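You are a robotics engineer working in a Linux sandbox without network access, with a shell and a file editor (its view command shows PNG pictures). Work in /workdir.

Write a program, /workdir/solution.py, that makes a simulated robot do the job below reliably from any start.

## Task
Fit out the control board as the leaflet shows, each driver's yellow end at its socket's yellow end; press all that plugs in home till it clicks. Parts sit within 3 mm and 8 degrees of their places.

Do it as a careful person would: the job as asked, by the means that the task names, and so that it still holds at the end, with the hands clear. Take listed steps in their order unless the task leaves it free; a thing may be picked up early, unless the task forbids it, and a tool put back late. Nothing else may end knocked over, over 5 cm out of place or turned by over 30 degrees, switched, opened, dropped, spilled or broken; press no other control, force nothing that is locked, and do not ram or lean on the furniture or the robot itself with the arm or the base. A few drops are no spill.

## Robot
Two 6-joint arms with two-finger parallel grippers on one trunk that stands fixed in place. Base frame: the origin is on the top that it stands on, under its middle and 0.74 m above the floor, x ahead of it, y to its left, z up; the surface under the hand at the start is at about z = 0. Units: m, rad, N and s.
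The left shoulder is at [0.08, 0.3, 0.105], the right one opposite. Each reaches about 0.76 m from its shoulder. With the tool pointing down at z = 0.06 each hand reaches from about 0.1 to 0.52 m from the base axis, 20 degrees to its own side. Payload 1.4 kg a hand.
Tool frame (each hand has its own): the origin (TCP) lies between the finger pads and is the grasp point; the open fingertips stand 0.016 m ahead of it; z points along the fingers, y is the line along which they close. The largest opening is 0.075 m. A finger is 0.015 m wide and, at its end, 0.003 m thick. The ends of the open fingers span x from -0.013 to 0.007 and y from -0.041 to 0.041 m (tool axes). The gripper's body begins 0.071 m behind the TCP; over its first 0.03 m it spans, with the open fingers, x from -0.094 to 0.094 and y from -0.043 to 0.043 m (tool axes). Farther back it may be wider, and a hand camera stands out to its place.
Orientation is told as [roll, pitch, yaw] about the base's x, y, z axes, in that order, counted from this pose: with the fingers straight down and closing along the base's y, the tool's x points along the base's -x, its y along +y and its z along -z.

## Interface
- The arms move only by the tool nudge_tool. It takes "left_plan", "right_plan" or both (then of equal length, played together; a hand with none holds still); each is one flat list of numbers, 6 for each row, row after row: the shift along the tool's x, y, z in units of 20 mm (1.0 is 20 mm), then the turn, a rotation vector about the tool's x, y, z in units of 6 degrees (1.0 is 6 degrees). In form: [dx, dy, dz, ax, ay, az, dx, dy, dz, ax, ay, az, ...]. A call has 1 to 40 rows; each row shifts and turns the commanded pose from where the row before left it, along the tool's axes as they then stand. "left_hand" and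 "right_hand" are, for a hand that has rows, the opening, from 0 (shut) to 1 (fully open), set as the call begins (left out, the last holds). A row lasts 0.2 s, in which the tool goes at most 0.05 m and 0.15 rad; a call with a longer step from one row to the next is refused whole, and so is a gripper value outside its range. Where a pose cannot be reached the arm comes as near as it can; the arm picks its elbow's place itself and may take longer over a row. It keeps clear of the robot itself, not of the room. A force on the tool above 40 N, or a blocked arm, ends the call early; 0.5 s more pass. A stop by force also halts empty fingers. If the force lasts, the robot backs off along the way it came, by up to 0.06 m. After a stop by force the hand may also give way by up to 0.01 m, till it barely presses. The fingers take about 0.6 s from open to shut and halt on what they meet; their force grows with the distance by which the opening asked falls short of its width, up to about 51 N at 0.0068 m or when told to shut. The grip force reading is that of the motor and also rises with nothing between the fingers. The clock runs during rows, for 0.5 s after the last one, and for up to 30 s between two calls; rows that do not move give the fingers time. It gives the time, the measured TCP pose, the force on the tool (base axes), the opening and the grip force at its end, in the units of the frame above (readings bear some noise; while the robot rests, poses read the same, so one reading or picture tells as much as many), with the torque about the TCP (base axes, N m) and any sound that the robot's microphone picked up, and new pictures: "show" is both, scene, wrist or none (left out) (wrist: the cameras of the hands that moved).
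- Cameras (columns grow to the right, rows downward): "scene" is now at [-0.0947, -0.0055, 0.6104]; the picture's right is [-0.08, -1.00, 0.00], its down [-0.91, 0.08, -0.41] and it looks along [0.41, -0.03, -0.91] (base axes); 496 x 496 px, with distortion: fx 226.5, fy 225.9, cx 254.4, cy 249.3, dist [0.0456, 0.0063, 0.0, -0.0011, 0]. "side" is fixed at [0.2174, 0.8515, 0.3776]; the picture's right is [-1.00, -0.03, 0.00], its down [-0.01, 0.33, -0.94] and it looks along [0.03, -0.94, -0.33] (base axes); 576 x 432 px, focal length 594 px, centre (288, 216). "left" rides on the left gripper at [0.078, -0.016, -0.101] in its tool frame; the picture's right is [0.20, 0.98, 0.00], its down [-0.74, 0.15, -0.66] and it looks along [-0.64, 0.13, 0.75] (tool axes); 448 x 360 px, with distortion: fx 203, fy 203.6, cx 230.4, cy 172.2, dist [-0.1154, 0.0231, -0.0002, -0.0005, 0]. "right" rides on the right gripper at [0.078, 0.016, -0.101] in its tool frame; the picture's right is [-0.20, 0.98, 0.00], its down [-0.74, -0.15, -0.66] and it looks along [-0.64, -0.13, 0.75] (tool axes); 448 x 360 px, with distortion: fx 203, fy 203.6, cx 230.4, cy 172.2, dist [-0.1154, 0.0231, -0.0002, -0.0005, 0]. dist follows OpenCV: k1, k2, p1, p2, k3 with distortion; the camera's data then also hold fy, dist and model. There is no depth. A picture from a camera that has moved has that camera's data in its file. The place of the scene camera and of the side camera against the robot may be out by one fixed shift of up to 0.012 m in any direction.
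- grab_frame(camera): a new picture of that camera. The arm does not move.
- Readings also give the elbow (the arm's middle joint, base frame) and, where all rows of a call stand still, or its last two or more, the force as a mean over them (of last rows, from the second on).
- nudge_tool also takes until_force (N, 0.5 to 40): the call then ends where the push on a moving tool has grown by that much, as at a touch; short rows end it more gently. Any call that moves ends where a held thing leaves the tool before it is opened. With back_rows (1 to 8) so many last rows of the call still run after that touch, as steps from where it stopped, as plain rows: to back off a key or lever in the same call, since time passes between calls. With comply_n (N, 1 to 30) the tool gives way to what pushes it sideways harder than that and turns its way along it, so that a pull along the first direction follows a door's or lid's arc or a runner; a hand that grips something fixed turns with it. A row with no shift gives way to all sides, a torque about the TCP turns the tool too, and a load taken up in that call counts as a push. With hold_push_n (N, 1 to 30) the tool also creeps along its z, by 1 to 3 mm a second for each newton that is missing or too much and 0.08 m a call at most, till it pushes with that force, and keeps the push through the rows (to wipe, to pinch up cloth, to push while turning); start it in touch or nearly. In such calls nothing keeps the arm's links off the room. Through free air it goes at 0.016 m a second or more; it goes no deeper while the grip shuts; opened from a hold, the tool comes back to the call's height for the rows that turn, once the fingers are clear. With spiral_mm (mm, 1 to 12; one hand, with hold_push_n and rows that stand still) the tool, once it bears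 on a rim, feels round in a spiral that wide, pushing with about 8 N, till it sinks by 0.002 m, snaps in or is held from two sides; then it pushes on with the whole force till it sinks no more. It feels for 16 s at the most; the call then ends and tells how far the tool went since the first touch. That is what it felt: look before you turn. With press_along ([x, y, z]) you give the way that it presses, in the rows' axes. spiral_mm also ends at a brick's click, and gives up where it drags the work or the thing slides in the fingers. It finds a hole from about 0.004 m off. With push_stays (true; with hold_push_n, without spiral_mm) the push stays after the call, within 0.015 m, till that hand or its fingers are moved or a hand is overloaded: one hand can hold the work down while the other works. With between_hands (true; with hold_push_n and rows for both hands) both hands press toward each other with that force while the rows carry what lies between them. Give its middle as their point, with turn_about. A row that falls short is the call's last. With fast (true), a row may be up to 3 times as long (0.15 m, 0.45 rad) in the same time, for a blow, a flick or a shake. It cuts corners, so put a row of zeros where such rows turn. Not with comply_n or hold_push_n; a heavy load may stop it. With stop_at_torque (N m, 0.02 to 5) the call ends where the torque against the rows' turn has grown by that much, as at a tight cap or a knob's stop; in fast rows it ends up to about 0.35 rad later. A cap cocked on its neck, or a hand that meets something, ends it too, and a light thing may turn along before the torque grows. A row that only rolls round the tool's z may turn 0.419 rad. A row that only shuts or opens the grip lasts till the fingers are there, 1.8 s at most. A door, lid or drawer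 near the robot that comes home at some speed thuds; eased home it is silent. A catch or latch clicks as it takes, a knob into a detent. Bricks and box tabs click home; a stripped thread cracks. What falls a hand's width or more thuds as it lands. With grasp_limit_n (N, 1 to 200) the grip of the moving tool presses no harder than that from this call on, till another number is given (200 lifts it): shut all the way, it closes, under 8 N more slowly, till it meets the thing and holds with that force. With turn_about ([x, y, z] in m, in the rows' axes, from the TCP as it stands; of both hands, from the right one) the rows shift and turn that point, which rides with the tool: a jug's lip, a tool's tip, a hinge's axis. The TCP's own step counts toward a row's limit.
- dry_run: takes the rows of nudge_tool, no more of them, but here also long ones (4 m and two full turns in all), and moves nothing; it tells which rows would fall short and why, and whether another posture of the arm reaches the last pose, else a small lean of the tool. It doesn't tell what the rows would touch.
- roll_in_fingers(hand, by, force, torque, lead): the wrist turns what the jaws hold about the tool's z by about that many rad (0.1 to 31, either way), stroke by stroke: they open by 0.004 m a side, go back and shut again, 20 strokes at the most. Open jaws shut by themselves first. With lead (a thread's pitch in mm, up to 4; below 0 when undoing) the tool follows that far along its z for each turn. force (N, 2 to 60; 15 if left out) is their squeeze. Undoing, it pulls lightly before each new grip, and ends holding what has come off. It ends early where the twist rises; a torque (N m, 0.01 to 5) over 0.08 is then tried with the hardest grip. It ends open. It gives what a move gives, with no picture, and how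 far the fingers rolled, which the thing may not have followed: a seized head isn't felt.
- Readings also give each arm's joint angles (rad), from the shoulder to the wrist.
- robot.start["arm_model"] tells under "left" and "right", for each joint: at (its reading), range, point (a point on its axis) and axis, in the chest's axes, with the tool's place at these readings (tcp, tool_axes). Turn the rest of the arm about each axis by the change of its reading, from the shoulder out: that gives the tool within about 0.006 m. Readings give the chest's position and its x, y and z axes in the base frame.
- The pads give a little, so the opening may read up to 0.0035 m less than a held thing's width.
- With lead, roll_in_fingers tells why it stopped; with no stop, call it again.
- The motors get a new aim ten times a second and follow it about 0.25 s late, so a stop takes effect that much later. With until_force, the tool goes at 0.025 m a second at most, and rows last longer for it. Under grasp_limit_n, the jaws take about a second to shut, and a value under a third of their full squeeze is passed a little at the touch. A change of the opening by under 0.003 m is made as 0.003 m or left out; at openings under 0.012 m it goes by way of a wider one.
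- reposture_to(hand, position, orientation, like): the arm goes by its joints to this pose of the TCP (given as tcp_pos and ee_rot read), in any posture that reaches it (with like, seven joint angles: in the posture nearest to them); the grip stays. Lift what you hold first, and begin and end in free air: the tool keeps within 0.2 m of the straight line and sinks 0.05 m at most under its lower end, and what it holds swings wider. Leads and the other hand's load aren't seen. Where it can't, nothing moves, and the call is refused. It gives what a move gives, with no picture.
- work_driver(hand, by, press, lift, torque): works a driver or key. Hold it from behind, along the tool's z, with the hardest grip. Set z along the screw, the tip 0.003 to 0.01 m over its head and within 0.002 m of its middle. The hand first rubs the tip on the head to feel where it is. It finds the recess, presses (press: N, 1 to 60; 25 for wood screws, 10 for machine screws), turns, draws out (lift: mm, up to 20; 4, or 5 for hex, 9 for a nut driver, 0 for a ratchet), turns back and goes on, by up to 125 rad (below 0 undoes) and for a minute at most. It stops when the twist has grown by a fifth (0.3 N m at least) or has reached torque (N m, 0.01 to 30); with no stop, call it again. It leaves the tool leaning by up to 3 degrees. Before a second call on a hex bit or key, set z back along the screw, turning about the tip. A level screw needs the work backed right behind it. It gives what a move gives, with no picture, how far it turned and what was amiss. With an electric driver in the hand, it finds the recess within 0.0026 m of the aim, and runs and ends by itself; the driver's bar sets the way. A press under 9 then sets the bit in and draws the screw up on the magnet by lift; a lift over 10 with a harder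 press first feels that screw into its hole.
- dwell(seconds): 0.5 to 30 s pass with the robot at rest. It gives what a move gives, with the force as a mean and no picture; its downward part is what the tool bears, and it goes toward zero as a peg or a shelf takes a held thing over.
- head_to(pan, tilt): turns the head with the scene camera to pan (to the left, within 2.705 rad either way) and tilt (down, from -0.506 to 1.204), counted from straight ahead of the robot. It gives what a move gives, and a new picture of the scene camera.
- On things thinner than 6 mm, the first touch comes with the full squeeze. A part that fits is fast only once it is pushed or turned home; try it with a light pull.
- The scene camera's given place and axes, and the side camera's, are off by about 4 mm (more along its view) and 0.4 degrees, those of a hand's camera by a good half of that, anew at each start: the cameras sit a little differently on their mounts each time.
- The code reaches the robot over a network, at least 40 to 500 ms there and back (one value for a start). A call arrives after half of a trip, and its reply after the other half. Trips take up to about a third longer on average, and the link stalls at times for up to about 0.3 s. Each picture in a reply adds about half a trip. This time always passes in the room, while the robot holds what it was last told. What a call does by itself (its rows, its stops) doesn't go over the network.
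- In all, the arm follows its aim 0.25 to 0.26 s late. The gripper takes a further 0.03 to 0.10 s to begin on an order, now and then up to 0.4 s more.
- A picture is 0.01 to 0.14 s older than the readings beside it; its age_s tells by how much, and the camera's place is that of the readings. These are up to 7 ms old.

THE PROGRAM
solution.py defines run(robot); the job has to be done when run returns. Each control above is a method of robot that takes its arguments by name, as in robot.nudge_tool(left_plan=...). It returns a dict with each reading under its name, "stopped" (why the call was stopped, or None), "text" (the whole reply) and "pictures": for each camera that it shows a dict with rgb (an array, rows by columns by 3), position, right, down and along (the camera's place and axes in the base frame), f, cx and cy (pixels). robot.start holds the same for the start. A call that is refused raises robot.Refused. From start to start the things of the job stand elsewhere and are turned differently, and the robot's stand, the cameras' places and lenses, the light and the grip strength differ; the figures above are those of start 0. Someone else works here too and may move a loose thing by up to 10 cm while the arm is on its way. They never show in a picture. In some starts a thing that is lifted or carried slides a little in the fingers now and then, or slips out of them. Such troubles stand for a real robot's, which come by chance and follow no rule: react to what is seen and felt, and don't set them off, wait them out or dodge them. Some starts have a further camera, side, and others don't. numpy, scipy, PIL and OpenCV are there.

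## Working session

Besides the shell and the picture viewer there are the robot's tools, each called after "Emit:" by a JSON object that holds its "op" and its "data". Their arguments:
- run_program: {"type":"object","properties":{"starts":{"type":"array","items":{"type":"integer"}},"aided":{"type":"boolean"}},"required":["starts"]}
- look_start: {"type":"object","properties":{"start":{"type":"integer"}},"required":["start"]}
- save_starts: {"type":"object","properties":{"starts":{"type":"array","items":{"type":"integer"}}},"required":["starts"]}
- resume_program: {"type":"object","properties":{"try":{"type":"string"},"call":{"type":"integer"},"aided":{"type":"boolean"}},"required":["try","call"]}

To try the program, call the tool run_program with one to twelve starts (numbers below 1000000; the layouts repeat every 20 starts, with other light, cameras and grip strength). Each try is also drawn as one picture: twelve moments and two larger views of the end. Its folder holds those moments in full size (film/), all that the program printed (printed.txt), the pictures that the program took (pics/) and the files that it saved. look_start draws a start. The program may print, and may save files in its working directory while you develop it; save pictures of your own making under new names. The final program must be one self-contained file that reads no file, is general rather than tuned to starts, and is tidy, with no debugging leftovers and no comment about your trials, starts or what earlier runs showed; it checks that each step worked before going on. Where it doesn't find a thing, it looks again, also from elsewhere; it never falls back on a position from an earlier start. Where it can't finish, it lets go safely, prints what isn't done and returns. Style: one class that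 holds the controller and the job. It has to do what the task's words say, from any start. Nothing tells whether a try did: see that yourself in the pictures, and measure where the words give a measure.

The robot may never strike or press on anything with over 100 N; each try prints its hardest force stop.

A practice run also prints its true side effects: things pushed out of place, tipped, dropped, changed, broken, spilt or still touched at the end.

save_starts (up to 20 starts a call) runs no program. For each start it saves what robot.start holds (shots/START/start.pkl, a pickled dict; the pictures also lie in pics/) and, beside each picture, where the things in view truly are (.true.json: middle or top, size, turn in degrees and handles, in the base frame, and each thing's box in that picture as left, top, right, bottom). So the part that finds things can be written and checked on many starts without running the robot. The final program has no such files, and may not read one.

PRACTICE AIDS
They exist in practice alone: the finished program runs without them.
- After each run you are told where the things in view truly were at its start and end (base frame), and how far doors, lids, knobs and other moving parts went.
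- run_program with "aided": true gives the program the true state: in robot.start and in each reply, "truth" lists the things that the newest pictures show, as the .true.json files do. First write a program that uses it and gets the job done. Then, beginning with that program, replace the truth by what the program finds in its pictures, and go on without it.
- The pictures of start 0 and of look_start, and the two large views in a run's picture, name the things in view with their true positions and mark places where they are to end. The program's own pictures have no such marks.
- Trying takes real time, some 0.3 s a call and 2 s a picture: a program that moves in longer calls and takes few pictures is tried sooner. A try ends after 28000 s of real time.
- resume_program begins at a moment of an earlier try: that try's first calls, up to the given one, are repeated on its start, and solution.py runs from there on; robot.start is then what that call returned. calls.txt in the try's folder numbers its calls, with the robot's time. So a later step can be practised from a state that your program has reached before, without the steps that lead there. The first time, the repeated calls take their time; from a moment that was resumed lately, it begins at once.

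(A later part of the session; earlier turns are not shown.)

```bash
cd /workdir; cat src/l_job.py; cat src/j_handle.py
```

```text
from k_plug import *

TOO_AWKWARD = 12
TROUBLES = (Setback, ValueError, LookupError, cv2.error)


class Job(Job):
    # ------------------------------------------------------------ the job

    def socket_of(self, part, step):
        """The seat of a step in which a part stands, if it does."""
        depth, aside = dict(stick=(-0.004, 0.009), bridge=(IN_MOUTH, 0.005)).get(step.shape.kind, (-0.0015, 0.003))
        return next((seat for seat in step.seat @ np.array(step.shape.twins) if self.sunk(part, seat, depth, aside)), None)

    def confirm(self, step, part, seat, hand, clicked):
        """A part that has been put in is done if it has clicked, or is seen to sit low after being pressed twice."""
        self.ease(OTHER[hand])
        seen = clicked or self.look(hand, part).part
        self.log('END', step.name, clicked, seen, gap(self.on_seat(part, seat), np.eye(4), np.zeros(3)) * 1e3)
        low = self.sunk(part, seat) and self.rise(part, seat) < HOME
        if seen is False:
            self.forget(part)
        elif clicked or low and (step.presses > 1 or step.shape.kind == 'bridge'):
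            self.place(part, seat, scatter(0.0003, 0.01), 'board')
            step.part = part
        self.back_off(OTHER[hand])

    def ease_of(self, part):
        return min(cheapest(self.picks(hand, part)) for hand in HANDS)

    def advance(self, step):
        """Takes the next action that a step needs."""
        held = [part for part in self.parts if part.holder in HANDS]
        if held and held[0].shape is not step.shape:
            return self.set_down(held[0])
        fitted = [other.part for other in self.steps]
        parts = held or [part for part in self.parts if part.shape is step.shape and part.X is not None and part not in fitted]
        if not parts:
            return self.find_parts(step.shape)
        part = min(parts, key=lambda part: part.holder is None and self.socket_of(part, step) is None and self.ease_of(part))
        seat = None if held else self.socket_of(part, step)
        if seat is not None and part.holder is None:
            self.release(part, 'board')
        if seat is not None and step.presses < 2:
            step.presses += 1
            return self.confirm(step, part, seat, *self.press_home(part, seat))
        plan = self.best_plan(part, step)
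        if plan.cost > TOO_AWKWARD * (1 + step.shifts) or len(self.shunned) > 3:
            step.shifts += 1
            return self.set_down(part) if held else self.shift(part)
        self.log('PLAN', step.name, plan.cost, plan.hands, np.array([g.cost for g in plan.grasps]))
        if not held:
            step.presses = 0
            self.pick(plan.hands[0], part, plan.grasps[0])
        elif len(plan.hands) > 1:
            self.pass_on(part, plan.grasps[1])
        else:
            seat = plan.grasps[0].seat
            self.confirm(step, part, seat, plan.hands[0], self.plug_in(part, seat))

    def attempt(self, action, *arguments):
        """Runs an action; after a setback the hands are drawn back and the board is checked. Tells whether it worked."""
        self.trying = None
        try:
            action(*arguments)
            return True
        except TROUBLES as trouble:
            print(trouble)
            self.log('SETBACK', trouble)
        self.shunned += [self.trying] if self.trying else []
        self.fence_in(0)
        for hand in sorted(HANDS, key=lambda hand: self.held(hand) is None):
            with suppress(*TROUBLES):
                self.back_off(hand)
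        with suppress(*TROUBLES):
            self.sight_board(self.snap('scene'))
        return False

    def fit(self, step):
        setbacks, self.shunned = 0, []
        for _ in range(40):
            if step.part is None and setbacks < 14:
                setbacks += not self.attempt(self.advance, step)

    def clear_away(self, hand):
        """Lays down what a hand still holds and takes the hand out of the way."""
        if self.held(hand):
            self.set_down(self.held(hand))
        self.rest(hand)

    def work(self):
        if self.first_look():
            for step in self.steps[:-1] + self.steps:
                self.fit(step)
            for hand in HANDS:
                any(self.attempt(self.clear_away, hand) for _ in range(3))
        undone = [step.name for step in self.steps if step.part is None]
        print('Not done: ' + ', '.join(undone) if undone else 'All parts are fitted.')
from i_grasps import *

IN_FINGERS = scatter([0.0012, 0.0004, 0.0012], [0.025, 0.07, 0.025])
SLIPS = {None: scatter([0.004, 0.004, 0.0003], [0.03, 0.03, 0.15]), 'board': scatter([0.0015, 0.0015, 0.004], [0.1, 0.1, 0.06]),
         **dict.fromkeys(HANDS, scatter([0.003, 0.0003, 0.003], [0.02, 0.2, 0.02]))}
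SOFTS = [(1.2, 4), (0.5, 3), (0, 4)]
PLAIN = ('stick', 'relay')


def support(fit, miss, cov):
    """The log likelihood of a fit, if the belief that it misses has this covariance."""
    pull, firm = fit.pull + fit.info @ miss, np.eye(6) + cov @ fit.info
    return (pull @ np.linalg.solve(firm, cov @ pull) - np.linalg.slogdet(firm)[1]) / 2


class Job(Job):
    # ------------------------------------------------------------ taking and passing a part

    def fit_part(self, part, view, belief, wide):
        """The best fit of a part within the belief, or within the wide one if that is clearly better."""
        shape, others = part.shape, self.others(view, part)
        grounds = [*BEDS, PAINT['pcb']] if shape.kind == 'bridge' else grounds_round(view, belief.pivot, 1.5 * shape.radius)
        X, _, area = merit(view, shape, belief.X, others, grounds, 12)
        if area < (450 if shape.kind in PLAIN else 80):
            return None
        if shape.kind in PLAIN:
            fits = [trace(view, shape, others, prior, self.rng) for prior in [belief] + [wide] * 2 * int(area > 800)]
        else:
            fits = [align(view, shape, belief.X, others, belief, SOFTS[1:])]
            fits += [align(view, shape, start, others, wide, SOFTS) for start in (belief.X, X)]
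        for fit in filter(None, fits):
            colour, fit.near = merit(view, shape, fit.X, others, grounds)[1] / area, fit is fits[0]
            if shape.kind in PLAIN:
                fit.value = fit.score + (0.05 + 8 / fit.length + 0.4 * (part.holder in HANDS)) * fit.near
                fit.there = fit.score + 2 * colour > 2.8 or part.holder in HANDS
            else:
                fit.value = colour + fit.edges / area + (0.1 + 40 / area) * fit.near
                fit.there = max(colour + 0.5 * fit.edges / area, fit.edges / area + 0.3 * (part.holder in HANDS)) > 0.2 - 0.5 * fit.near
            fit.words = 'area', int(area), 'colour', colour, 'values', np.array([f.value for f in fits if f and hasattr(f, 'value')])
        return max(filter(None, fits), key=lambda fit: (fit.there, fit.value), default=None)

    def sight_part(self, part, view):
        """Measures a part in a picture; tells whether it is there, or None if the picture cannot show it."""
        belief, size = self.belief(part, view), part.shape.radius / MM
        own, slip = belief.J[:, part.cells], SLIPS[part.holder]
        wide = Record(X=belief.X, pivot=belief.pivot, cov=belief.cov + own @ slip @ own.T)
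        fit = self.fit_part(part, view, belief, wide)
        if fit is None:
            return None
        # A part's outline tells little of its distance and of how it leans toward the camera.
        lean = 2.2 if part.shape.kind in PLAIN else 0.8
        doubt = scatter([1e-4, 1e-4, norm(belief.pivot) / size], np.array([lean, lean, 0.15]) / size, facing(belief.pivot))
        fit.pull, fit.info = (np.linalg.solve(np.eye(6) + fit.info @ doubt, term) for term in (fit.pull, fit.info))
        miss = gap(fit.X, belief.X, belief.pivot)
        odds = support(fit, miss, wide.cov) - support(fit, miss, belief.cov)
        self.log('part', part.name, part.holder, view.name, 'near' if fit.near else 'wide', fit.there, *fit.words, 'miss', miss * 1e3, 'odds', odds)
        if fit.there:
            self.loosen(part, slip * (not fit.near and odds > (-1 if part.shape.kind in PLAIN else 4)))
            self.fuse(part, view, fit, belief.pivot)
        return bool(fit.there)

    def look(self, hand, part):
        """Measures the boards and a part in a picture from a hand; tells what was seen of the control board and the part."""
        view = self.snap(hand)
        board = self.sight_board(view)
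        for tray in self.trays.values():
            self.sight_large(tray, view)
        seen = Record(board=board, part=self.sight_part(part, view))
        self.shown(view, part)
        return seen

    def watch(self, part):
        """Brings the free hand's camera to see a held part from another side; tells whether it could."""
        hand, spot, axis = OTHER[part.holder], self.where(part)[:3, 3], self.where(part)[:3, 2] * [1, 1, 0]
        own = unit(carry(self.tool(part.holder), self.mounts[part.holder][:3, 3]) - spot)

        def cost(side, far):
            return 3 * ((side @ own) ** 2 + (side[:, 2] - 0.45) ** 2 + np.maximum(side @ axis, 0) * (part.shape.kind == 'stick')) + 10 * far

        try:
            self.viewpoint(hand, spot, 0.11, 0.3, cost, part, -0.72, 12000)
        except Setback:
            return False
        return True

    def approach(self, hand, M, away):
        """Goes to a pose that lies off M by a move, or by as much of it as the arm can reach."""
        q, reach = self.joints(hand, shifted(M, np.linspace(0, 1, 8)[:, None] * away))
        if reach[0] < 0:
            raise Setback(f'the {hand} hand cannot reach there')
        self.travel(hand, q[np.cumprod(reach[1:] > 0.03).sum()])

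    def fingers(self, hand, opening):
        self.nudge(hand, STILL, opening)

    def withdraw(self, hand, width, distance):
        """Opens the fingers and draws them back; the robot may halt once as the thing leaves them."""
        self.fingers(hand, wide_of(width))
        M = backed(self.tool(hand), distance)
        if self.slide(hand, M):
            self.slide(hand, M)

    def check_grasp(self, hand, part, grasp):
        """Gives up a grasp that no longer suits the part as it is now seen; else tells how much room it leaves."""
        q, reach = self.joints(hand, self.where(part) @ grasp.G)
        room = self.room(hand, q, self.walls(hand, [part]), np.array([grasp.width, wide_of(grasp.width)])[:, None, None], False).min()
        self.log('grasp', hand, 'reach', reach, 'room', room * 1e3)
        if reach < 0.01 or room < (-0.0005 if part.holder in HANDS else -0.0035):
            raise Setback(f'the {hand} hand has no room to take the {part.name}')
        return room

    def take(self, hand, part, grasp):
        """Brings open fingers round a part, looking at it on the way, and shuts them."""
        self.trying = hand, grasp.G
        depth = min(TIP[2] - carry(inv(grasp.G), part.shape.verts)[:, 2].min(), 0.025)
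        self.fingers(hand, wide_of(grasp.width))
        M = backed(self.where(part) @ grasp.G, depth + 0.004)
        self.approach(hand, M, -0.026 * M[:3, 2])
        for back in (depth + 0.004, depth + 0.004, 0):
            if self.look(hand, part).part is False and part.holder not in HANDS:
                self.forget(part)
                raise Setback(f'the {part.name} is not where it was')
            tight = self.check_grasp(hand, part, grasp) < 0.004 and part.holder not in HANDS
            self.settle(hand, backed(self.where(part) @ grasp.G, back))
        off = gap(inv(self.tool(hand)) @ self.where(part), inv(grasp.G), np.zeros(3))
        if norm(off[:3] * ([0.8, 0.8, 0.45] if tight else 1)) > 0.003:
            raise Setback(f'the {hand} hand is held off the {part.name}')
        self.fingers(hand, 0)
        self.log('shut', hand, self.opening[hand] * 1e3, grasp.width * 1e3, self.reply[hand + '_gripper_force'], off[:3] * 1e3)
        if not -grasp.give < self.opening[hand] - grasp.width < 0.002 or self.opening[hand] < 0.0004:
            self.fingers(hand, wide_of(grasp.width))
            self.back_off(hand)
            if part.holder not in HANDS:
                self.forget(part)
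            raise Setback(f'the {hand} hand has missed the {part.name}')
        off *= [1, 0, 0.5, 0, 1, 0]  # The fingers centre the part, and may have been stopped by what it lies on.
        self.place(part, twist(off, np.zeros(3)) @ inv(grasp.G), IN_FINGERS + np.diag(off * off), hand)
        part.grasp = grasp

    def pick(self, hand, part, grasp):
        self.rest(OTHER[hand])
        lift = self.lift_of(part)
        self.take(hand, part, grasp)
        self.settle(hand, shifted(self.tool(hand), lift), tries=1)
        self.look(hand, part)

    def meeting(self, part, grasp, count=20000):
        """A posture for the hand that holds a part, in which the other can take it."""
        giver, taker = part.holder, OTHER[part.holder]
        turns = facing(self.rng.normal(size=(count, 3))) @ spin(Z_AXIS, self.rng.uniform(-np.pi, np.pi, count))
        M = pose(turns, self.rng.uniform((0.2, -0.12, 0.12), (0.38, 0.12, 0.27), (count, 3)))
        N = M @ part.X @ grasp.G
        keep = (joints_for(giver, M)[1] > 0.1) & (joints_for(taker, N)[1] > 0.1)
        (a, reach_a), (b, reach_b) = (self.joints(hand, np.array([T[keep], backed(T[keep], 0.055)])) for hand, T in ((giver, M), (taker, N)))
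        cost = 3 * pinch_cost(np.minimum(reach_a, reach_b).min(0), 0.35) + 0.2 * norm((a[0] - self.q[giver]) * JOINT_WEIGHTS) + 3 * M[keep, 2, 3]
        walls = self.walls(None)
        for k in np.argsort(cost)[:600]:
            if min(self.room(giver, a[:, k], walls).min(), self.room(taker, b[:, k], walls).min()) < 0.025:
                continue
            arms = [self.arm_shapes(hand, Record(q={hand: q[0, k]}, opening=self.opening))[:-1] for hand, q in ((giver, a), (taker, b))]
            if all(self.room(hand, q[:, k], joined([walls_of(*link) for link in arm])).min() > 0.025
                   for hand, q, arm in zip((taker, giver), (b, a), arms)):
                return a[0, k]
        raise Setback('the hands find no place to meet')

    def pass_on(self, part, grasp):
        giver, taker, width = part.holder, OTHER[part.holder], part.grasp.width
        self.trying = taker, grasp.G
        self.rest(taker)
        self.travel(giver, self.meeting(part, grasp))
        self.look(giver, part)
        if self.watch(part):
            self.look(taker, part)
        self.check_grasp(taker, part, grasp)
        self.take(taker, part, grasp)
        self.withdraw(giver, width, 0.045)
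        for hand in (taker, giver):
            self.look(hand, part)
        self.rest(giver)

    def set_down(self, part, count=4000):
        """Lays a held part on a free spot of the table or of a parts board."""
        hand, shape = part.holder, part.shape
        R = facing(0.4 * self.rng.normal(size=(count, 3)) - Z_AXIS) @ spin(Z_AXIS, self.rng.uniform(-np.pi, np.pi, count))
        X = pose(R @ part.X[:3, :3])
        spots = np.c_[self.rng.uniform((0.17, -0.4), (0.45, 0.4), (count, 2)), self.rng.choice([0, 0.009], count)]
        points, own = carry(X, shape.verts), carry(X @ inv(part.X), hand_shape(hand, wide_of(part.grasp.width)).verts)
        drop = np.maximum(points[..., 2].min(1) - own[..., 2].min(1), 0) + 0.002
        X = shifted(X, spots - np.c_[points.mean(1)[:, :2], points[..., 2].min(1) - drop])
        M = X @ inv(part.X)
        q, reach = self.joints(hand, np.array([M, backed(M, 0.035), shifted(M, 0.04 * Z_AXIS)]))
        cost = pinch_cost(reach.min(0), 0.3) + 3 * norm(spots - (0.3, 0, 0)) + 200 * drop - 3 * (X[:, 2, :3] @ shape.ups.T).max(1)
        walls, floors = self.walls(None), self.floors()
        free = (reach.min(0) > 0.06) & (clearance(walls, spots[:, None] + 0.004 * Z_AXIS) > 0.003)
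        for k in [k for k in np.argsort(cost) if free[k]][:600]:
            patch = np.c_[carry(X[k], shape.skin)[:, :2], np.full(len(shape.skin), spots[k, 2])]
            around = (patch + 0.012 * np.array([X_AXIS, -X_AXIS, Y_AXIS, -Y_AXIS])[:, None]).reshape(-1, 3)
            if (clearance(walls, around + 0.004 * Z_AXIS) > 0 > clearance(floors, patch[:, None] - 0.002 * Z_AXIS).max()
                    and self.room(hand, q[:, k], walls, wide_of(part.grasp.width), False).min() > 0.001):
                self.rest(OTHER[hand])
                self.travel(hand, q[2, k])
                self.settle(hand, M[k], 0.001)
                self.let_go(part, None)
                self.forget(part)
                self.shunned.clear()
                return
        raise Setback(f'there is no free spot for the {part.name}')

    def shift(self, part):
        """Moves a part that cannot be gripped properly where it lies to a free spot."""
        rough = self.rough_grasps(part)
        for hand, grasps in sorted(((hand, self.picks(hand, part, rough)) for hand in HANDS), key=lambda pair: cheapest(pair[1])):
            if len(grasps.cost):
                self.pick(hand, part, some(grasps, grasps.cost.argmin()))
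                return self.set_down(part)
        self.forget(part)
        raise Setback(f'no hand can take the {part.name}')

    def let_go(self, part, holder):
        """Opens the fingers round a part that the table or the control board bears, and draws them back."""
        hand = part.holder
        self.release(part, holder)
        self.withdraw(hand, part.grasp.width, 0.035)

    def release(self, part, holder):
        self.place(part, (inv(self.board.X) if holder else np.eye(4)) @ self.where(part), scatter(0.001, 0.04), holder)

    def shown(self, view, part):
        pass
```

```bash
cd /workdir; cat src/f_motion.py; cat src/i_grasps.py
```

```text
from e_filter import *

JOINT_WEIGHTS = np.array([1, 1, 1, 0.7, 0.7, 0.45])
REST = np.array([0.35, -0.6, 1.75, 1.3, 0, 0])
STILL, BACKING = [0.0] * 6, 4


class Job(Job):
    # ------------------------------------------------------------ moving

    def held(self, hand):
        return next((t for t in self.things if t.holder == hand), None)

    def walls(self, hand=None, without=()):
        """All that a hand must keep clear of; with no hand, the same without the arms."""
        shapes = [(TABLE, np.eye(4)), (STAND, np.eye(4))] + self.fences
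        shapes += self.arm_shapes(OTHER[hand]) if hand else []
        shapes += [(t.shape, self.where(t)) for t in self.things
                   if t.X is not None and t not in without and t.holder not in set(HANDS) - {OTHER.get(hand)}]
        return joined([walls_of(*shape) for shape in shapes])

    def room(self, hand, q, walls, opening=None, load=True, beyond=0.03):
        """How far an arm, its hand and its load stay off the walls at these joint readings."""
        frames, balls, part = self.links(hand, q), self.balls[hand], self.held(hand)
        points, radii = balls.points + balls.sides * (self.opening[hand] if opening is None else opening), balls.radii
        if load and part:
            points, radii = np.r_[points, carry(part.X, part.shape.skin)], np.pad(radii, (0, len(part.shape.skin)))
        room = clearance(walls, carry(frames[..., -1, :, :], points), radii, beyond)
        for link, heights, radius in ARM_BALLS:
            centres = carry(frames[..., link, :, :], np.outer(heights, Z_AXIS))
            room = np.minimum(room, clearance(walls, centres, radius, beyond))
        camera = carry(inv(frames[..., 1, :, :]) @ frames[..., -1, :, :], self.mounts[hand][:3, 3])
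        return np.minimum(room, norm(camera - np.clip(camera, 0, UPPER_ARM * Z_AXIS)) - 0.07)

    def nudge(self, hand, rows=STILL, opening=None, **options):
        if opening is not None:
            options[hand + '_hand'] = float(np.clip(opening / FULL_OPENING, 0, 1))
        try:
            self.note(self.robot.nudge_tool(**{hand + '_plan': np.ravel(rows).tolist()}, **options))
        except self.robot.Refused as refusal:
            raise Setback(f'a move was refused: {refusal}')
        for part in filter(None, map(self.held, HANDS)):
            if self.opening[part.holder] < 0.0003:
                part.X = part.holder = None
                raise Setback(f'the {part.name} has slipped out of the fingers')
        return self.reply

    def follow(self, hand, q, **options):
        """Moves along joint readings that begin with the present ones; tells why it stopped early, if it did."""
        rows = rows_for(tool_at(hand, q))
        for first in range(0, len(rows), 40):
            stopped = self.nudge(hand, rows[first:first + 40], **options)['stopped']
            if stopped:
                return stopped
        return None

    def exert(self, hand, path, force=0):
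        """Leads the joints' aims along a path, beyond what the tool touches. A hand that backs the board meets the force."""
        backer, options = self.backer, {}
        if backer and backer.hand in self.aims:
            aim = np.clip(backer.touch + max(force - 3, BACKING) * backer.bend, JOINT_LOW + 0.02, JOINT_HIGH - 0.02)
            aims = np.linspace(self.aims[backer.hand], aim, len(path))
            options[backer.hand + '_plan'], self.aims[backer.hand] = rows_for(tool_at(backer.hand, aims)).ravel().tolist(), aims[-1]
        self.aims[hand] = path[-1]
        stopped = self.follow(hand, path, **options)
        if stopped:
            self.log('STOPPED', stopped)
            self.aims.clear()
        return stopped

    def leg(self, hand, start, end, step=0.04, turn=0.14):
        """Joint readings on the straight way between two postures, near enough to each other to be rows."""
        rows = rows_for(tool_at(hand, np.linspace(start, end, 11)))
        count = 10 * max(norm(rows[:, :3]).max() * 0.02 / step, norm(rows[:, 3:]).max() * np.radians(6) / turn)
        return np.linspace(start, end, int(count) + 2)

    def route(self, hand, goal, margin=0.022):
        """Postures that lead to the goal clear of everything, found on a lazily checked random roadmap."""
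        walls, ends = self.walls(hand), np.array([self.q[hand], goal])
        end_room, end_tools = self.room(hand, ends, walls), self.links(hand, ends)[:, -1]

        def clear(q):
            corners = carry(self.links(hand, q)[:, -1], [TIP, (0.09, 0, -0.1), (-0.09, 0, -0.1)])
            away = norm(corners[:, None] - carry(end_tools, [TIP, (0.09, 0, -0.1), (-0.09, 0, -0.1)])).max(-1)
            return self.room(hand, q, walls) > np.minimum(margin, (end_room - 0.002 + 0.15 * away).min(1))

        if clear(self.leg(hand, *ends, 0.012, 0.07)).all():
            return ends
        backed = [shifted(M, way * far) for M in end_tools for far in (0.03, 0.07)
                  for way in (Z_AXIS, -M[:3, 2], unit(Z_AXIS - M[:3, 2] + 1e-3))]
        backed, reach = self.joints(hand, np.array(backed))
        for spread in (0.35, 0.7):
            nodes = ends[0] + self.rng.random((120, 1)) * (ends[1] - ends[0]) + spread * self.rng.normal(size=(120, 6))
            nodes = np.r_[backed[reach > 0.03], np.clip(nodes, JOINT_LOW + 0.1, JOINT_HIGH - 0.1)]
            nodes = np.r_[ends, nodes[clear(nodes)][:60]]
            cost, checked = norm((nodes[:, None] - nodes) * JOINT_WEIGHTS) + 0.1, set()
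            for _ in range(150):
                way = cheapest_way(cost)
                if way is None:
                    break
                for a, b in sorted(set(zip(way, way[1:])) - checked):
                    if not clear(self.leg(hand, nodes[a], nodes[b], 0.012, 0.07)).all():
                        cost[a, b] = cost[b, a] = np.inf
                        break
                    checked.add((a, b))
                else:
                    return nodes[way]
        return None

    def travel(self, hand, goal, postures=None):
        """Goes to a posture by a clear way."""
        for _ in range(2):
            postures = self.route(hand, goal) if postures is None else postures
            if postures is None:
                raise Setback(f'the {hand} hand finds no clear way')
            path = np.concatenate([self.leg(hand, a, b) for a, b in zip(postures, postures[1:])])
            stopped, postures = self.follow(hand, path), None
            if stopped:
                raise Setback(f'the {hand} hand was stopped: {stopped}')
            if norm(rows_for(tool_at(hand, np.array([self.q[hand], goal])))[0]) < 1:
                return
        raise Setback(f'the {hand} hand falls short of its goal')

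    def rest(self, hand):
        goal = REST * [SIDE[hand], 1, 1, 1, 1, 1]
        if norm(self.q[hand] - goal) > 0.2:
            self.travel(hand, goal)

    def slide(self, hand, M, step=0.015, **options):
        """Moves the tool straight to a pose."""
        q, _ = self.joints(hand, straight(self.tool(hand), M, step))
        return self.follow(hand, q, **options)

    def ease(self, hand):
        """Takes the push off a hand, and first off the other if this one backs it."""
        if self.backer and self.backer.hand == hand:
            self.ease(OTHER[hand])
            self.backer = None
        if hand in self.aims:
            self.exert(hand, self.leg(hand, self.aims[hand], self.q[hand], *((0.01, 0.04) if self.backer else (0.02, 0.08))))
            self.aims.pop(hand, None)

    def settle(self, hand, M, within=0.0005, tries=4):
        """Moves the tool straight to a pose and makes up for what its soft joints leave; tells how far off it ends."""
        miss, owed = gap(M, self.tool(hand), M[:3, 3]), np.zeros(6)
        for k in range(tries):
            if norm(miss[:3]) + 0.02 * norm(miss[3:]) < within:
                break
            stopped = self.slide(hand, M)
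            if stopped:
                raise Setback(f'the {hand} hand was stopped: {stopped}')
            miss = gap(M, self.tool(hand), M[:3, 3])
            owed = miss + owed * (miss[:3] @ owed[:3] > 0)
            if 0.0035 < norm(miss[:3]) < 0.7 * norm(owed[:3]) > 0.007:  # Something holds it off.
                self.aims[hand] = self.joints(hand, twist(owed, M[:3, 3]) @ self.tool(hand))[0]
                self.ease(hand)
                self.log('blocked', hand, owed * 1e3)
                break
        self.log('settle', hand, k, miss * 1e3)
        return norm(miss[:3])

    def back_off(self, hand):
        """Takes the push off a hand and draws it away from what it is close to."""
        self.ease(hand)
        M, part, walls = self.tool(hand), self.held(hand), self.walls(hand)
        if self.room(hand, self.q[hand], walls) < 0.01:
            ways = unit([Z_AXIS, -M[:3, 2], Z_AXIS - 0.99 * M[:3, 2], self.where(part)[:3, 2] if part else Z_AXIS])
            paths = shifted(M, ways[:, None] * np.linspace(0.003, 0.03, 8)[:, None])
            q, reach = self.joints(hand, paths)
            self.slide(hand, paths[np.argmax(self.room(hand, q, walls).sum(1) - (reach.min(1) < 0)), -1])

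    def showing(self, hand, q, part):
        """The share of a part that a hand's camera would see from a posture."""
        view, lens = Record(name=hand, q={**self.q, hand: q}, opening=self.opening), self.lens[hand]
        X = inv(self.camera(view)) @ self.where(part)
        window = window_of(lens, carry(X, part.shape.verts), 1)
        seen, whole = ((render(lens, window, part.shape, X, others)[0] > 1).sum() for others in (self.others(view, part), ()))
        return seen / (whole + 1)

    def viewpoint(self, hand, spot, near, far, cost, target=None, top=-0.6, count=4000):
        """Goes to a posture whose camera sees the spot; cost rates the directions and distances it is seen from."""
        side, distance = unit(self.rng.normal(size=(count, 3))), self.rng.uniform(near, far, count)
        ray = np.c_[self.rng.uniform(-0.5, 0.5, count), self.rng.uniform(top, -0.25, count), np.ones(count)]
        R = facing(-side) @ spin(Z_AXIS, self.rng.uniform(-np.pi, np.pi, count)) @ np.swapaxes(facing(ray), 1, 2)
        q, reach = self.joints(hand, pose(R, spot + side * distance[:, None]) @ inv(self.mount(hand, self.state)))
        total = cost(side, distance) + 0.25 * norm((q - self.q[hand]) * JOINT_WEIGHTS)
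        order = [k for k in np.argsort(total) if reach[k] > 0.08 and np.isfinite(total[k])]
        walls, screens = self.walls(hand), self.walls(hand, [target])
        for first in range(0, len(order), 25):
            some = np.array(order[first:first + 25])
            sight = spot + side[some, None] * np.geomspace(0.01 if target else 0.18 * distance[some], distance[some], 24).T[..., None]
            free = some[(self.room(hand, q[some], walls) > 0.02) & (clearance(screens, sight) > 0.002)]
            for k in [k for k in free[:8] if not target or self.showing(hand, q[k], target) > 0.35][:2]:
                postures = self.route(hand, q[k])
                if postures is not None:
                    self.travel(hand, q[k], postures)
                    return side[k]
        raise Setback(f'the {hand} camera cannot see the spot')
from h_parts import *

SLACK, LEAST_OPENING = 0.006, 0.013


def grasps_of(shape):
    """Ways to hold a part: the tool's pose in its frame, the width, the middle and the area of the contact."""
    low, high = shape.corners.min(1), shape.corners.max(1)
    cell, rows = max(MM, shape.radius / 50), []
    for axis in (1, 2) if shape.kind == 'bridge' else (0, 1):
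        y = np.eye(3)[axis]
        steps = [np.arange(a + cell / 2, b, cell) if k != axis else [0] for k, (a, b) in enumerate(zip(low.min(0), high.max(0)))]
        points = np.stack(np.meshgrid(*steps), -1).reshape(-1, 3)
        inside = (((points[:, None] > low) & (points[:, None] < high)) | (y > 0)).all(-1)
        faces = np.array([np.where(inside, reach, -1).max(1) for reach in (high[:, axis], -low[:, axis])])
        body = inside[:, low[:, 2] >= 0].any(1)
        for z in spin(y, np.arange(24) * np.pi / 12) @ np.roll(y, 1):
            for R in (np.c_[np.cross(way, z), way, z] for way in (y, -y)):
                P = points @ R
                (x0, _, z0), x1 = P[body].min(0), P[body, 0].max()
                if shape.kind == 'bridge':
                    z0 = P[body & (abs(points[:, 0]) < 0.02), 2].min()
                across, depth = np.meshgrid(np.linspace(-1, 1, 5) * min((x1 - x0) / 4, 0.02), [3.5, 4.5, 6, 8, 10.5, 14, 19])
                origins = np.c_[across.ravel() + (x0 + x1) / 2, np.zeros(depth.size), z0 + depth.ravel() * MM] - TIP
                x, back = P[:, 0] - origins[:, :1], TIP[2] - (P[:, 2] - origins[:, 2:])
                under = (back > 0) & (x < 0.0068) & (x > -0.0034 - 0.89 * back)
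                reach = np.where(under, faces[:, None], -1).max(-1)
                touch = (under & body & (abs(back - 0.0125) < 0.0105) & (x > -0.014)) & (faces[:, None] > reach[..., None] - 0.0012)
                area = touch.sum(-1).min(0) * (cell / MM) ** 2
                for k in np.flatnonzero((area > 14) & (reach.sum(0) < 0.06)):
                    offset = y * (reach[0, k] - reach[1, k]) / 2
                    rows.append((pose(R, R @ origins[k] + offset), reach[:, k].sum(), points[touch[:, k].all(0) | touch[0, k]].mean(0) + offset, area[k]))
    G, width, contact, area = map(np.array, zip(*rows))
    firm = 25 / area + 10 * abs(contact[:, 0]) * (shape.kind == 'bridge')
    return Record(G=G, width=width, give=0.0045 + 0 * width, contact=contact, firm=firm, cost=firm,
                  luck=np.random.default_rng(0).random(len(G)))


def some(grasps, which, extra=0):
    """A choice of grasps, with more cost."""
    return Record(**{key: values[which] + (extra if key == 'cost' else 0) for key, values in vars(grasps).items()})


def cheapest(grasps):
    return grasps.cost.min(initial=np.inf)


def backed(M, distance):
    return M @ pose(p=-distance * Z_AXIS)


def wide_of(width):
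    return np.maximum(width + SLACK, LEAST_OPENING)


def pinch_cost(room, enough):
    """The cost of passing something with little room."""
    return np.maximum(1 - room / enough, 0) ** 2


class Job(Job):
    # ------------------------------------------------------------ choosing how to hold a part

    def grasps(self, shape):
        if shape.grasps is None:
            shape.grasps = grasps_of(shape)
        return shape.grasps

    def rough_grasps(self, part, count=3000):
        """Ways to pinch a lying part across its middle, whichever faces or edges the fingers meet."""
        X, middle = self.where(part), self.middle(part)
        yaw, pitch, lean = self.rng.uniform(-1, 1, (3, count))
        R = spin(Z_AXIS, np.pi * yaw) @ spin(Y_AXIS, pitch) @ spin(X_AXIS, 0.4 * lean ** 3) @ DOWN
        points = carry(X, part.shape.verts) - middle
        across, depth = R[:, :, 1] @ points.T, self.rng.uniform(0.2, 0.9, count) * points[:, 2].min()
        tips = middle + R[:, :, 1] * (across.max(1) + across.min(1))[:, None] / 2 + depth[:, None] * Z_AXIS
        width = np.ptp(across, axis=1)
        cost = 30 * width + 50 * depth + abs(lean) ** 3
        rough = Record(G=inv(X) @ pose(R, tips - R @ TIP), width=width, give=width, contact=0 * tips, firm=cost + 3, cost=cost)
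        return some(rough, width < 0.06)

    def beam(self, grasps, count):
        """Cheap grasps of many sorts."""
        return some(grasps, np.argsort(grasps.cost + 0.6 * grasps.luck)[:count])

    def distrust(self, hand, grasps):
        """The cost of grasps that are like those with which a hand has lately failed."""
        cost = np.zeros(len(grasps.G))
        for G in [G for failed, G in self.shunned if failed == hand]:
            apart = norm(carry(grasps.G, TIP) - carry(G, TIP)) / 0.006, norm(norm(grasps.G[:, :3, :3] - G[:3, :3])) / 0.6
            cost += 0.4 + 2 * np.exp(-apart[0] ** 2 - apart[1] ** 2)
        return cost

    def workable(self, hand, grasps, X, lift, lean, walls, spare=0.0008):
        """The grasps that a hand can reach and leave at a part's pose and carry off by a lift; with their cost there."""
        M = X @ grasps.G
        q, reach = self.joints(hand, np.array([M, backed(M, 0.035), shifted(M, lift)]))
        tilt = np.arccos(np.clip(-M[:, 2, 2], -1, 1))
        keep = (reach[0] > 0.06) & (reach.min(0) > -0.04) & (tilt < lean)
        cost = tilt ** 2 + pinch_cost(reach.min(0), 0.25) + 2 * (reach.min(0) < 0.06) + self.distrust(hand, grasps)
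        grasps, q, M = some(grasps, keep, cost[keep]), q[0, keep], M[keep]
        grasps.q = q
        if not keep.any():
            return grasps
        opening = wide_of(grasps.width)[:, None, None]
        room = self.room(hand, q, walls, opening, False, 0.006)
        aside = self.room(hand, self.joints(hand, shifted(M, 0.004 * Z_AXIS))[0], walls, opening, False, 0.006)
        keep = room > -0.0015
        return some(grasps, keep, (0.7 * pinch_cost(aside, 0.004) + (0.4 + 200 * spare) * pinch_cost(room, spare))[keep])

    def lift_of(self, part):
        """The move that takes a part off the table or out of a socket."""
        return 0.025 * self.where(part)[:3, 2] if part.holder == 'board' else 0.04 * Z_AXIS

    def picks(self, hand, part, grasps=None):
        return self.workable(hand, grasps or self.grasps(part.shape), self.where(part), self.lift_of(part), 1.0, self.walls(None, [part]))

    def fittings(self, hand, part, step, grasps):
        """The grasps with which a hand can plug a part in, each with the seat, in the board's frame, that it leads to."""
        found, walls = [], self.walls(None, [part])
        for twin in step.shape.twins:
            X = self.board.X @ step.seat @ twin
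            fits = self.workable(hand, grasps, X, (step.shape.plug + 0.02) * unit(X[:3, 2] + Z_AXIS), 0.75, walls, 0.006)
            aim = strain(hand, fits.q, X[:3, 3], -18 * X[:3, 2])
            fits.cost += 0.6 * fits.cost + 60 * norm(fits.contact[:, :2]) + 1.5 * norm(aim) + 3 * (joint_room(fits.q + aim) < 0.03)
            if step.shape.kind == 'stick' and len(fits.q):
                fits.cost += 0.5 * (fits.G[:, 2, 0] > 0)  # The hand would shade it from its camera.
                fits.cost += min(self.backing(OTHER[hand], step.seat, fits.q[fits.cost.argmin()]).cost, 7)
            fits.seat = np.broadcast_to(step.seat @ twin, fits.G.shape)
            found.append(vars(fits))
        return Record(**{key: np.concatenate([fits[key] for fits in found]) for key in found[0]})

    def pass_costs(self, giver, given, taken):
        """For each pair of grasps: the cost of passing the part from the one to the other."""
        rel = inv(given.G)[:, None] @ taken.G
        cost, balls = np.full(rel.shape[:2], np.inf), self.close_balls[OTHER[giver]]
        planes, corners = walls_of(hand_shape(giver, 0, SLACK), np.eye(4))
        pairs = np.argwhere(rel[..., 2, 2] < 0.35)
        for a, b in (chunk.T for chunk in np.array_split(pairs, len(pairs) // 200 + 1) if len(chunk)):
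            openings = np.array([taken.width[b] - 0.001, wide_of(taken.width[b])])
            points = carry(rel[a, b], balls.points + balls.sides * openings[..., None, None])
            body = clearance((planes[12:], corners[12:]), points[1][:, balls.radii > 0], 0.004, 0.01)
            points[..., 1] = abs(points[..., 1]) - given.width[a, None] / 2
            room = np.minimum(body, clearance((planes[6:12], corners[6:12]), points, balls.radii, 0.006).min(0))
            cost[a, b] = np.where(room > 0.0005, 1 + 2.5 * pinch_cost(room, 0.005) + 3 * np.maximum(rel[a, b, 2, 2], 0), np.inf)
        return cost

    def best_plan(self, part, step):
        """The cheapest chain of (hand, grasp) that takes a part from where it is to its seat, and its cost."""
        every, plans = self.grasps(part.shape), []
        ends = {hand: self.beam(self.fittings(hand, part, step, every), 120) for hand in HANDS}
        starts = {part.holder: self.as_held(part)} if part.holder in HANDS else {hand: self.picks(hand, part) for hand in HANDS}
        for passes in range(3):
            for hand, first in starts.items():
                if 1.5 * passes + cheapest(first) >= min([np.inf] + [plan.cost for plan in plans]):
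                    continue
                hands = [(hand, OTHER[hand])[k % 2] for k in range(passes + 1)]
                between = self.beam(some(every, slice(None), self.distrust(OTHER[hand], every)), 200)
                layers = [self.beam(first, 120), between][:passes] + [ends[hands[-1]]] if passes else [
                    self.fittings(hand, part, step, first)]
                if not len(layers[-1].cost):
                    continue
                total, back = layers[0].cost, []
                for giver, given, taken in zip(hands, layers, layers[1:]):
                    sums = total[:, None] + self.pass_costs(giver, given, taken) + taken.cost
                    total, back = sums.min(0), [sums.argmin(0)] + back
                chosen = [total.argmin()]
                for links in back:
                    chosen.insert(0, links[chosen[0]])
                plans.append(Record(cost=total.min(), hands=hands, grasps=[some(*pair) for pair in zip(layers, chosen)]))
        return min(plans, key=lambda plan: plan.cost, default=Record(cost=np.inf))

    def as_held(self, part):
        return Record(G=inv(part.X)[None], width=part.grasp.width[None], contact=part.grasp.contact[None],
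                      cost=np.array([part.grasp.firm]), luck=np.zeros(1))
```

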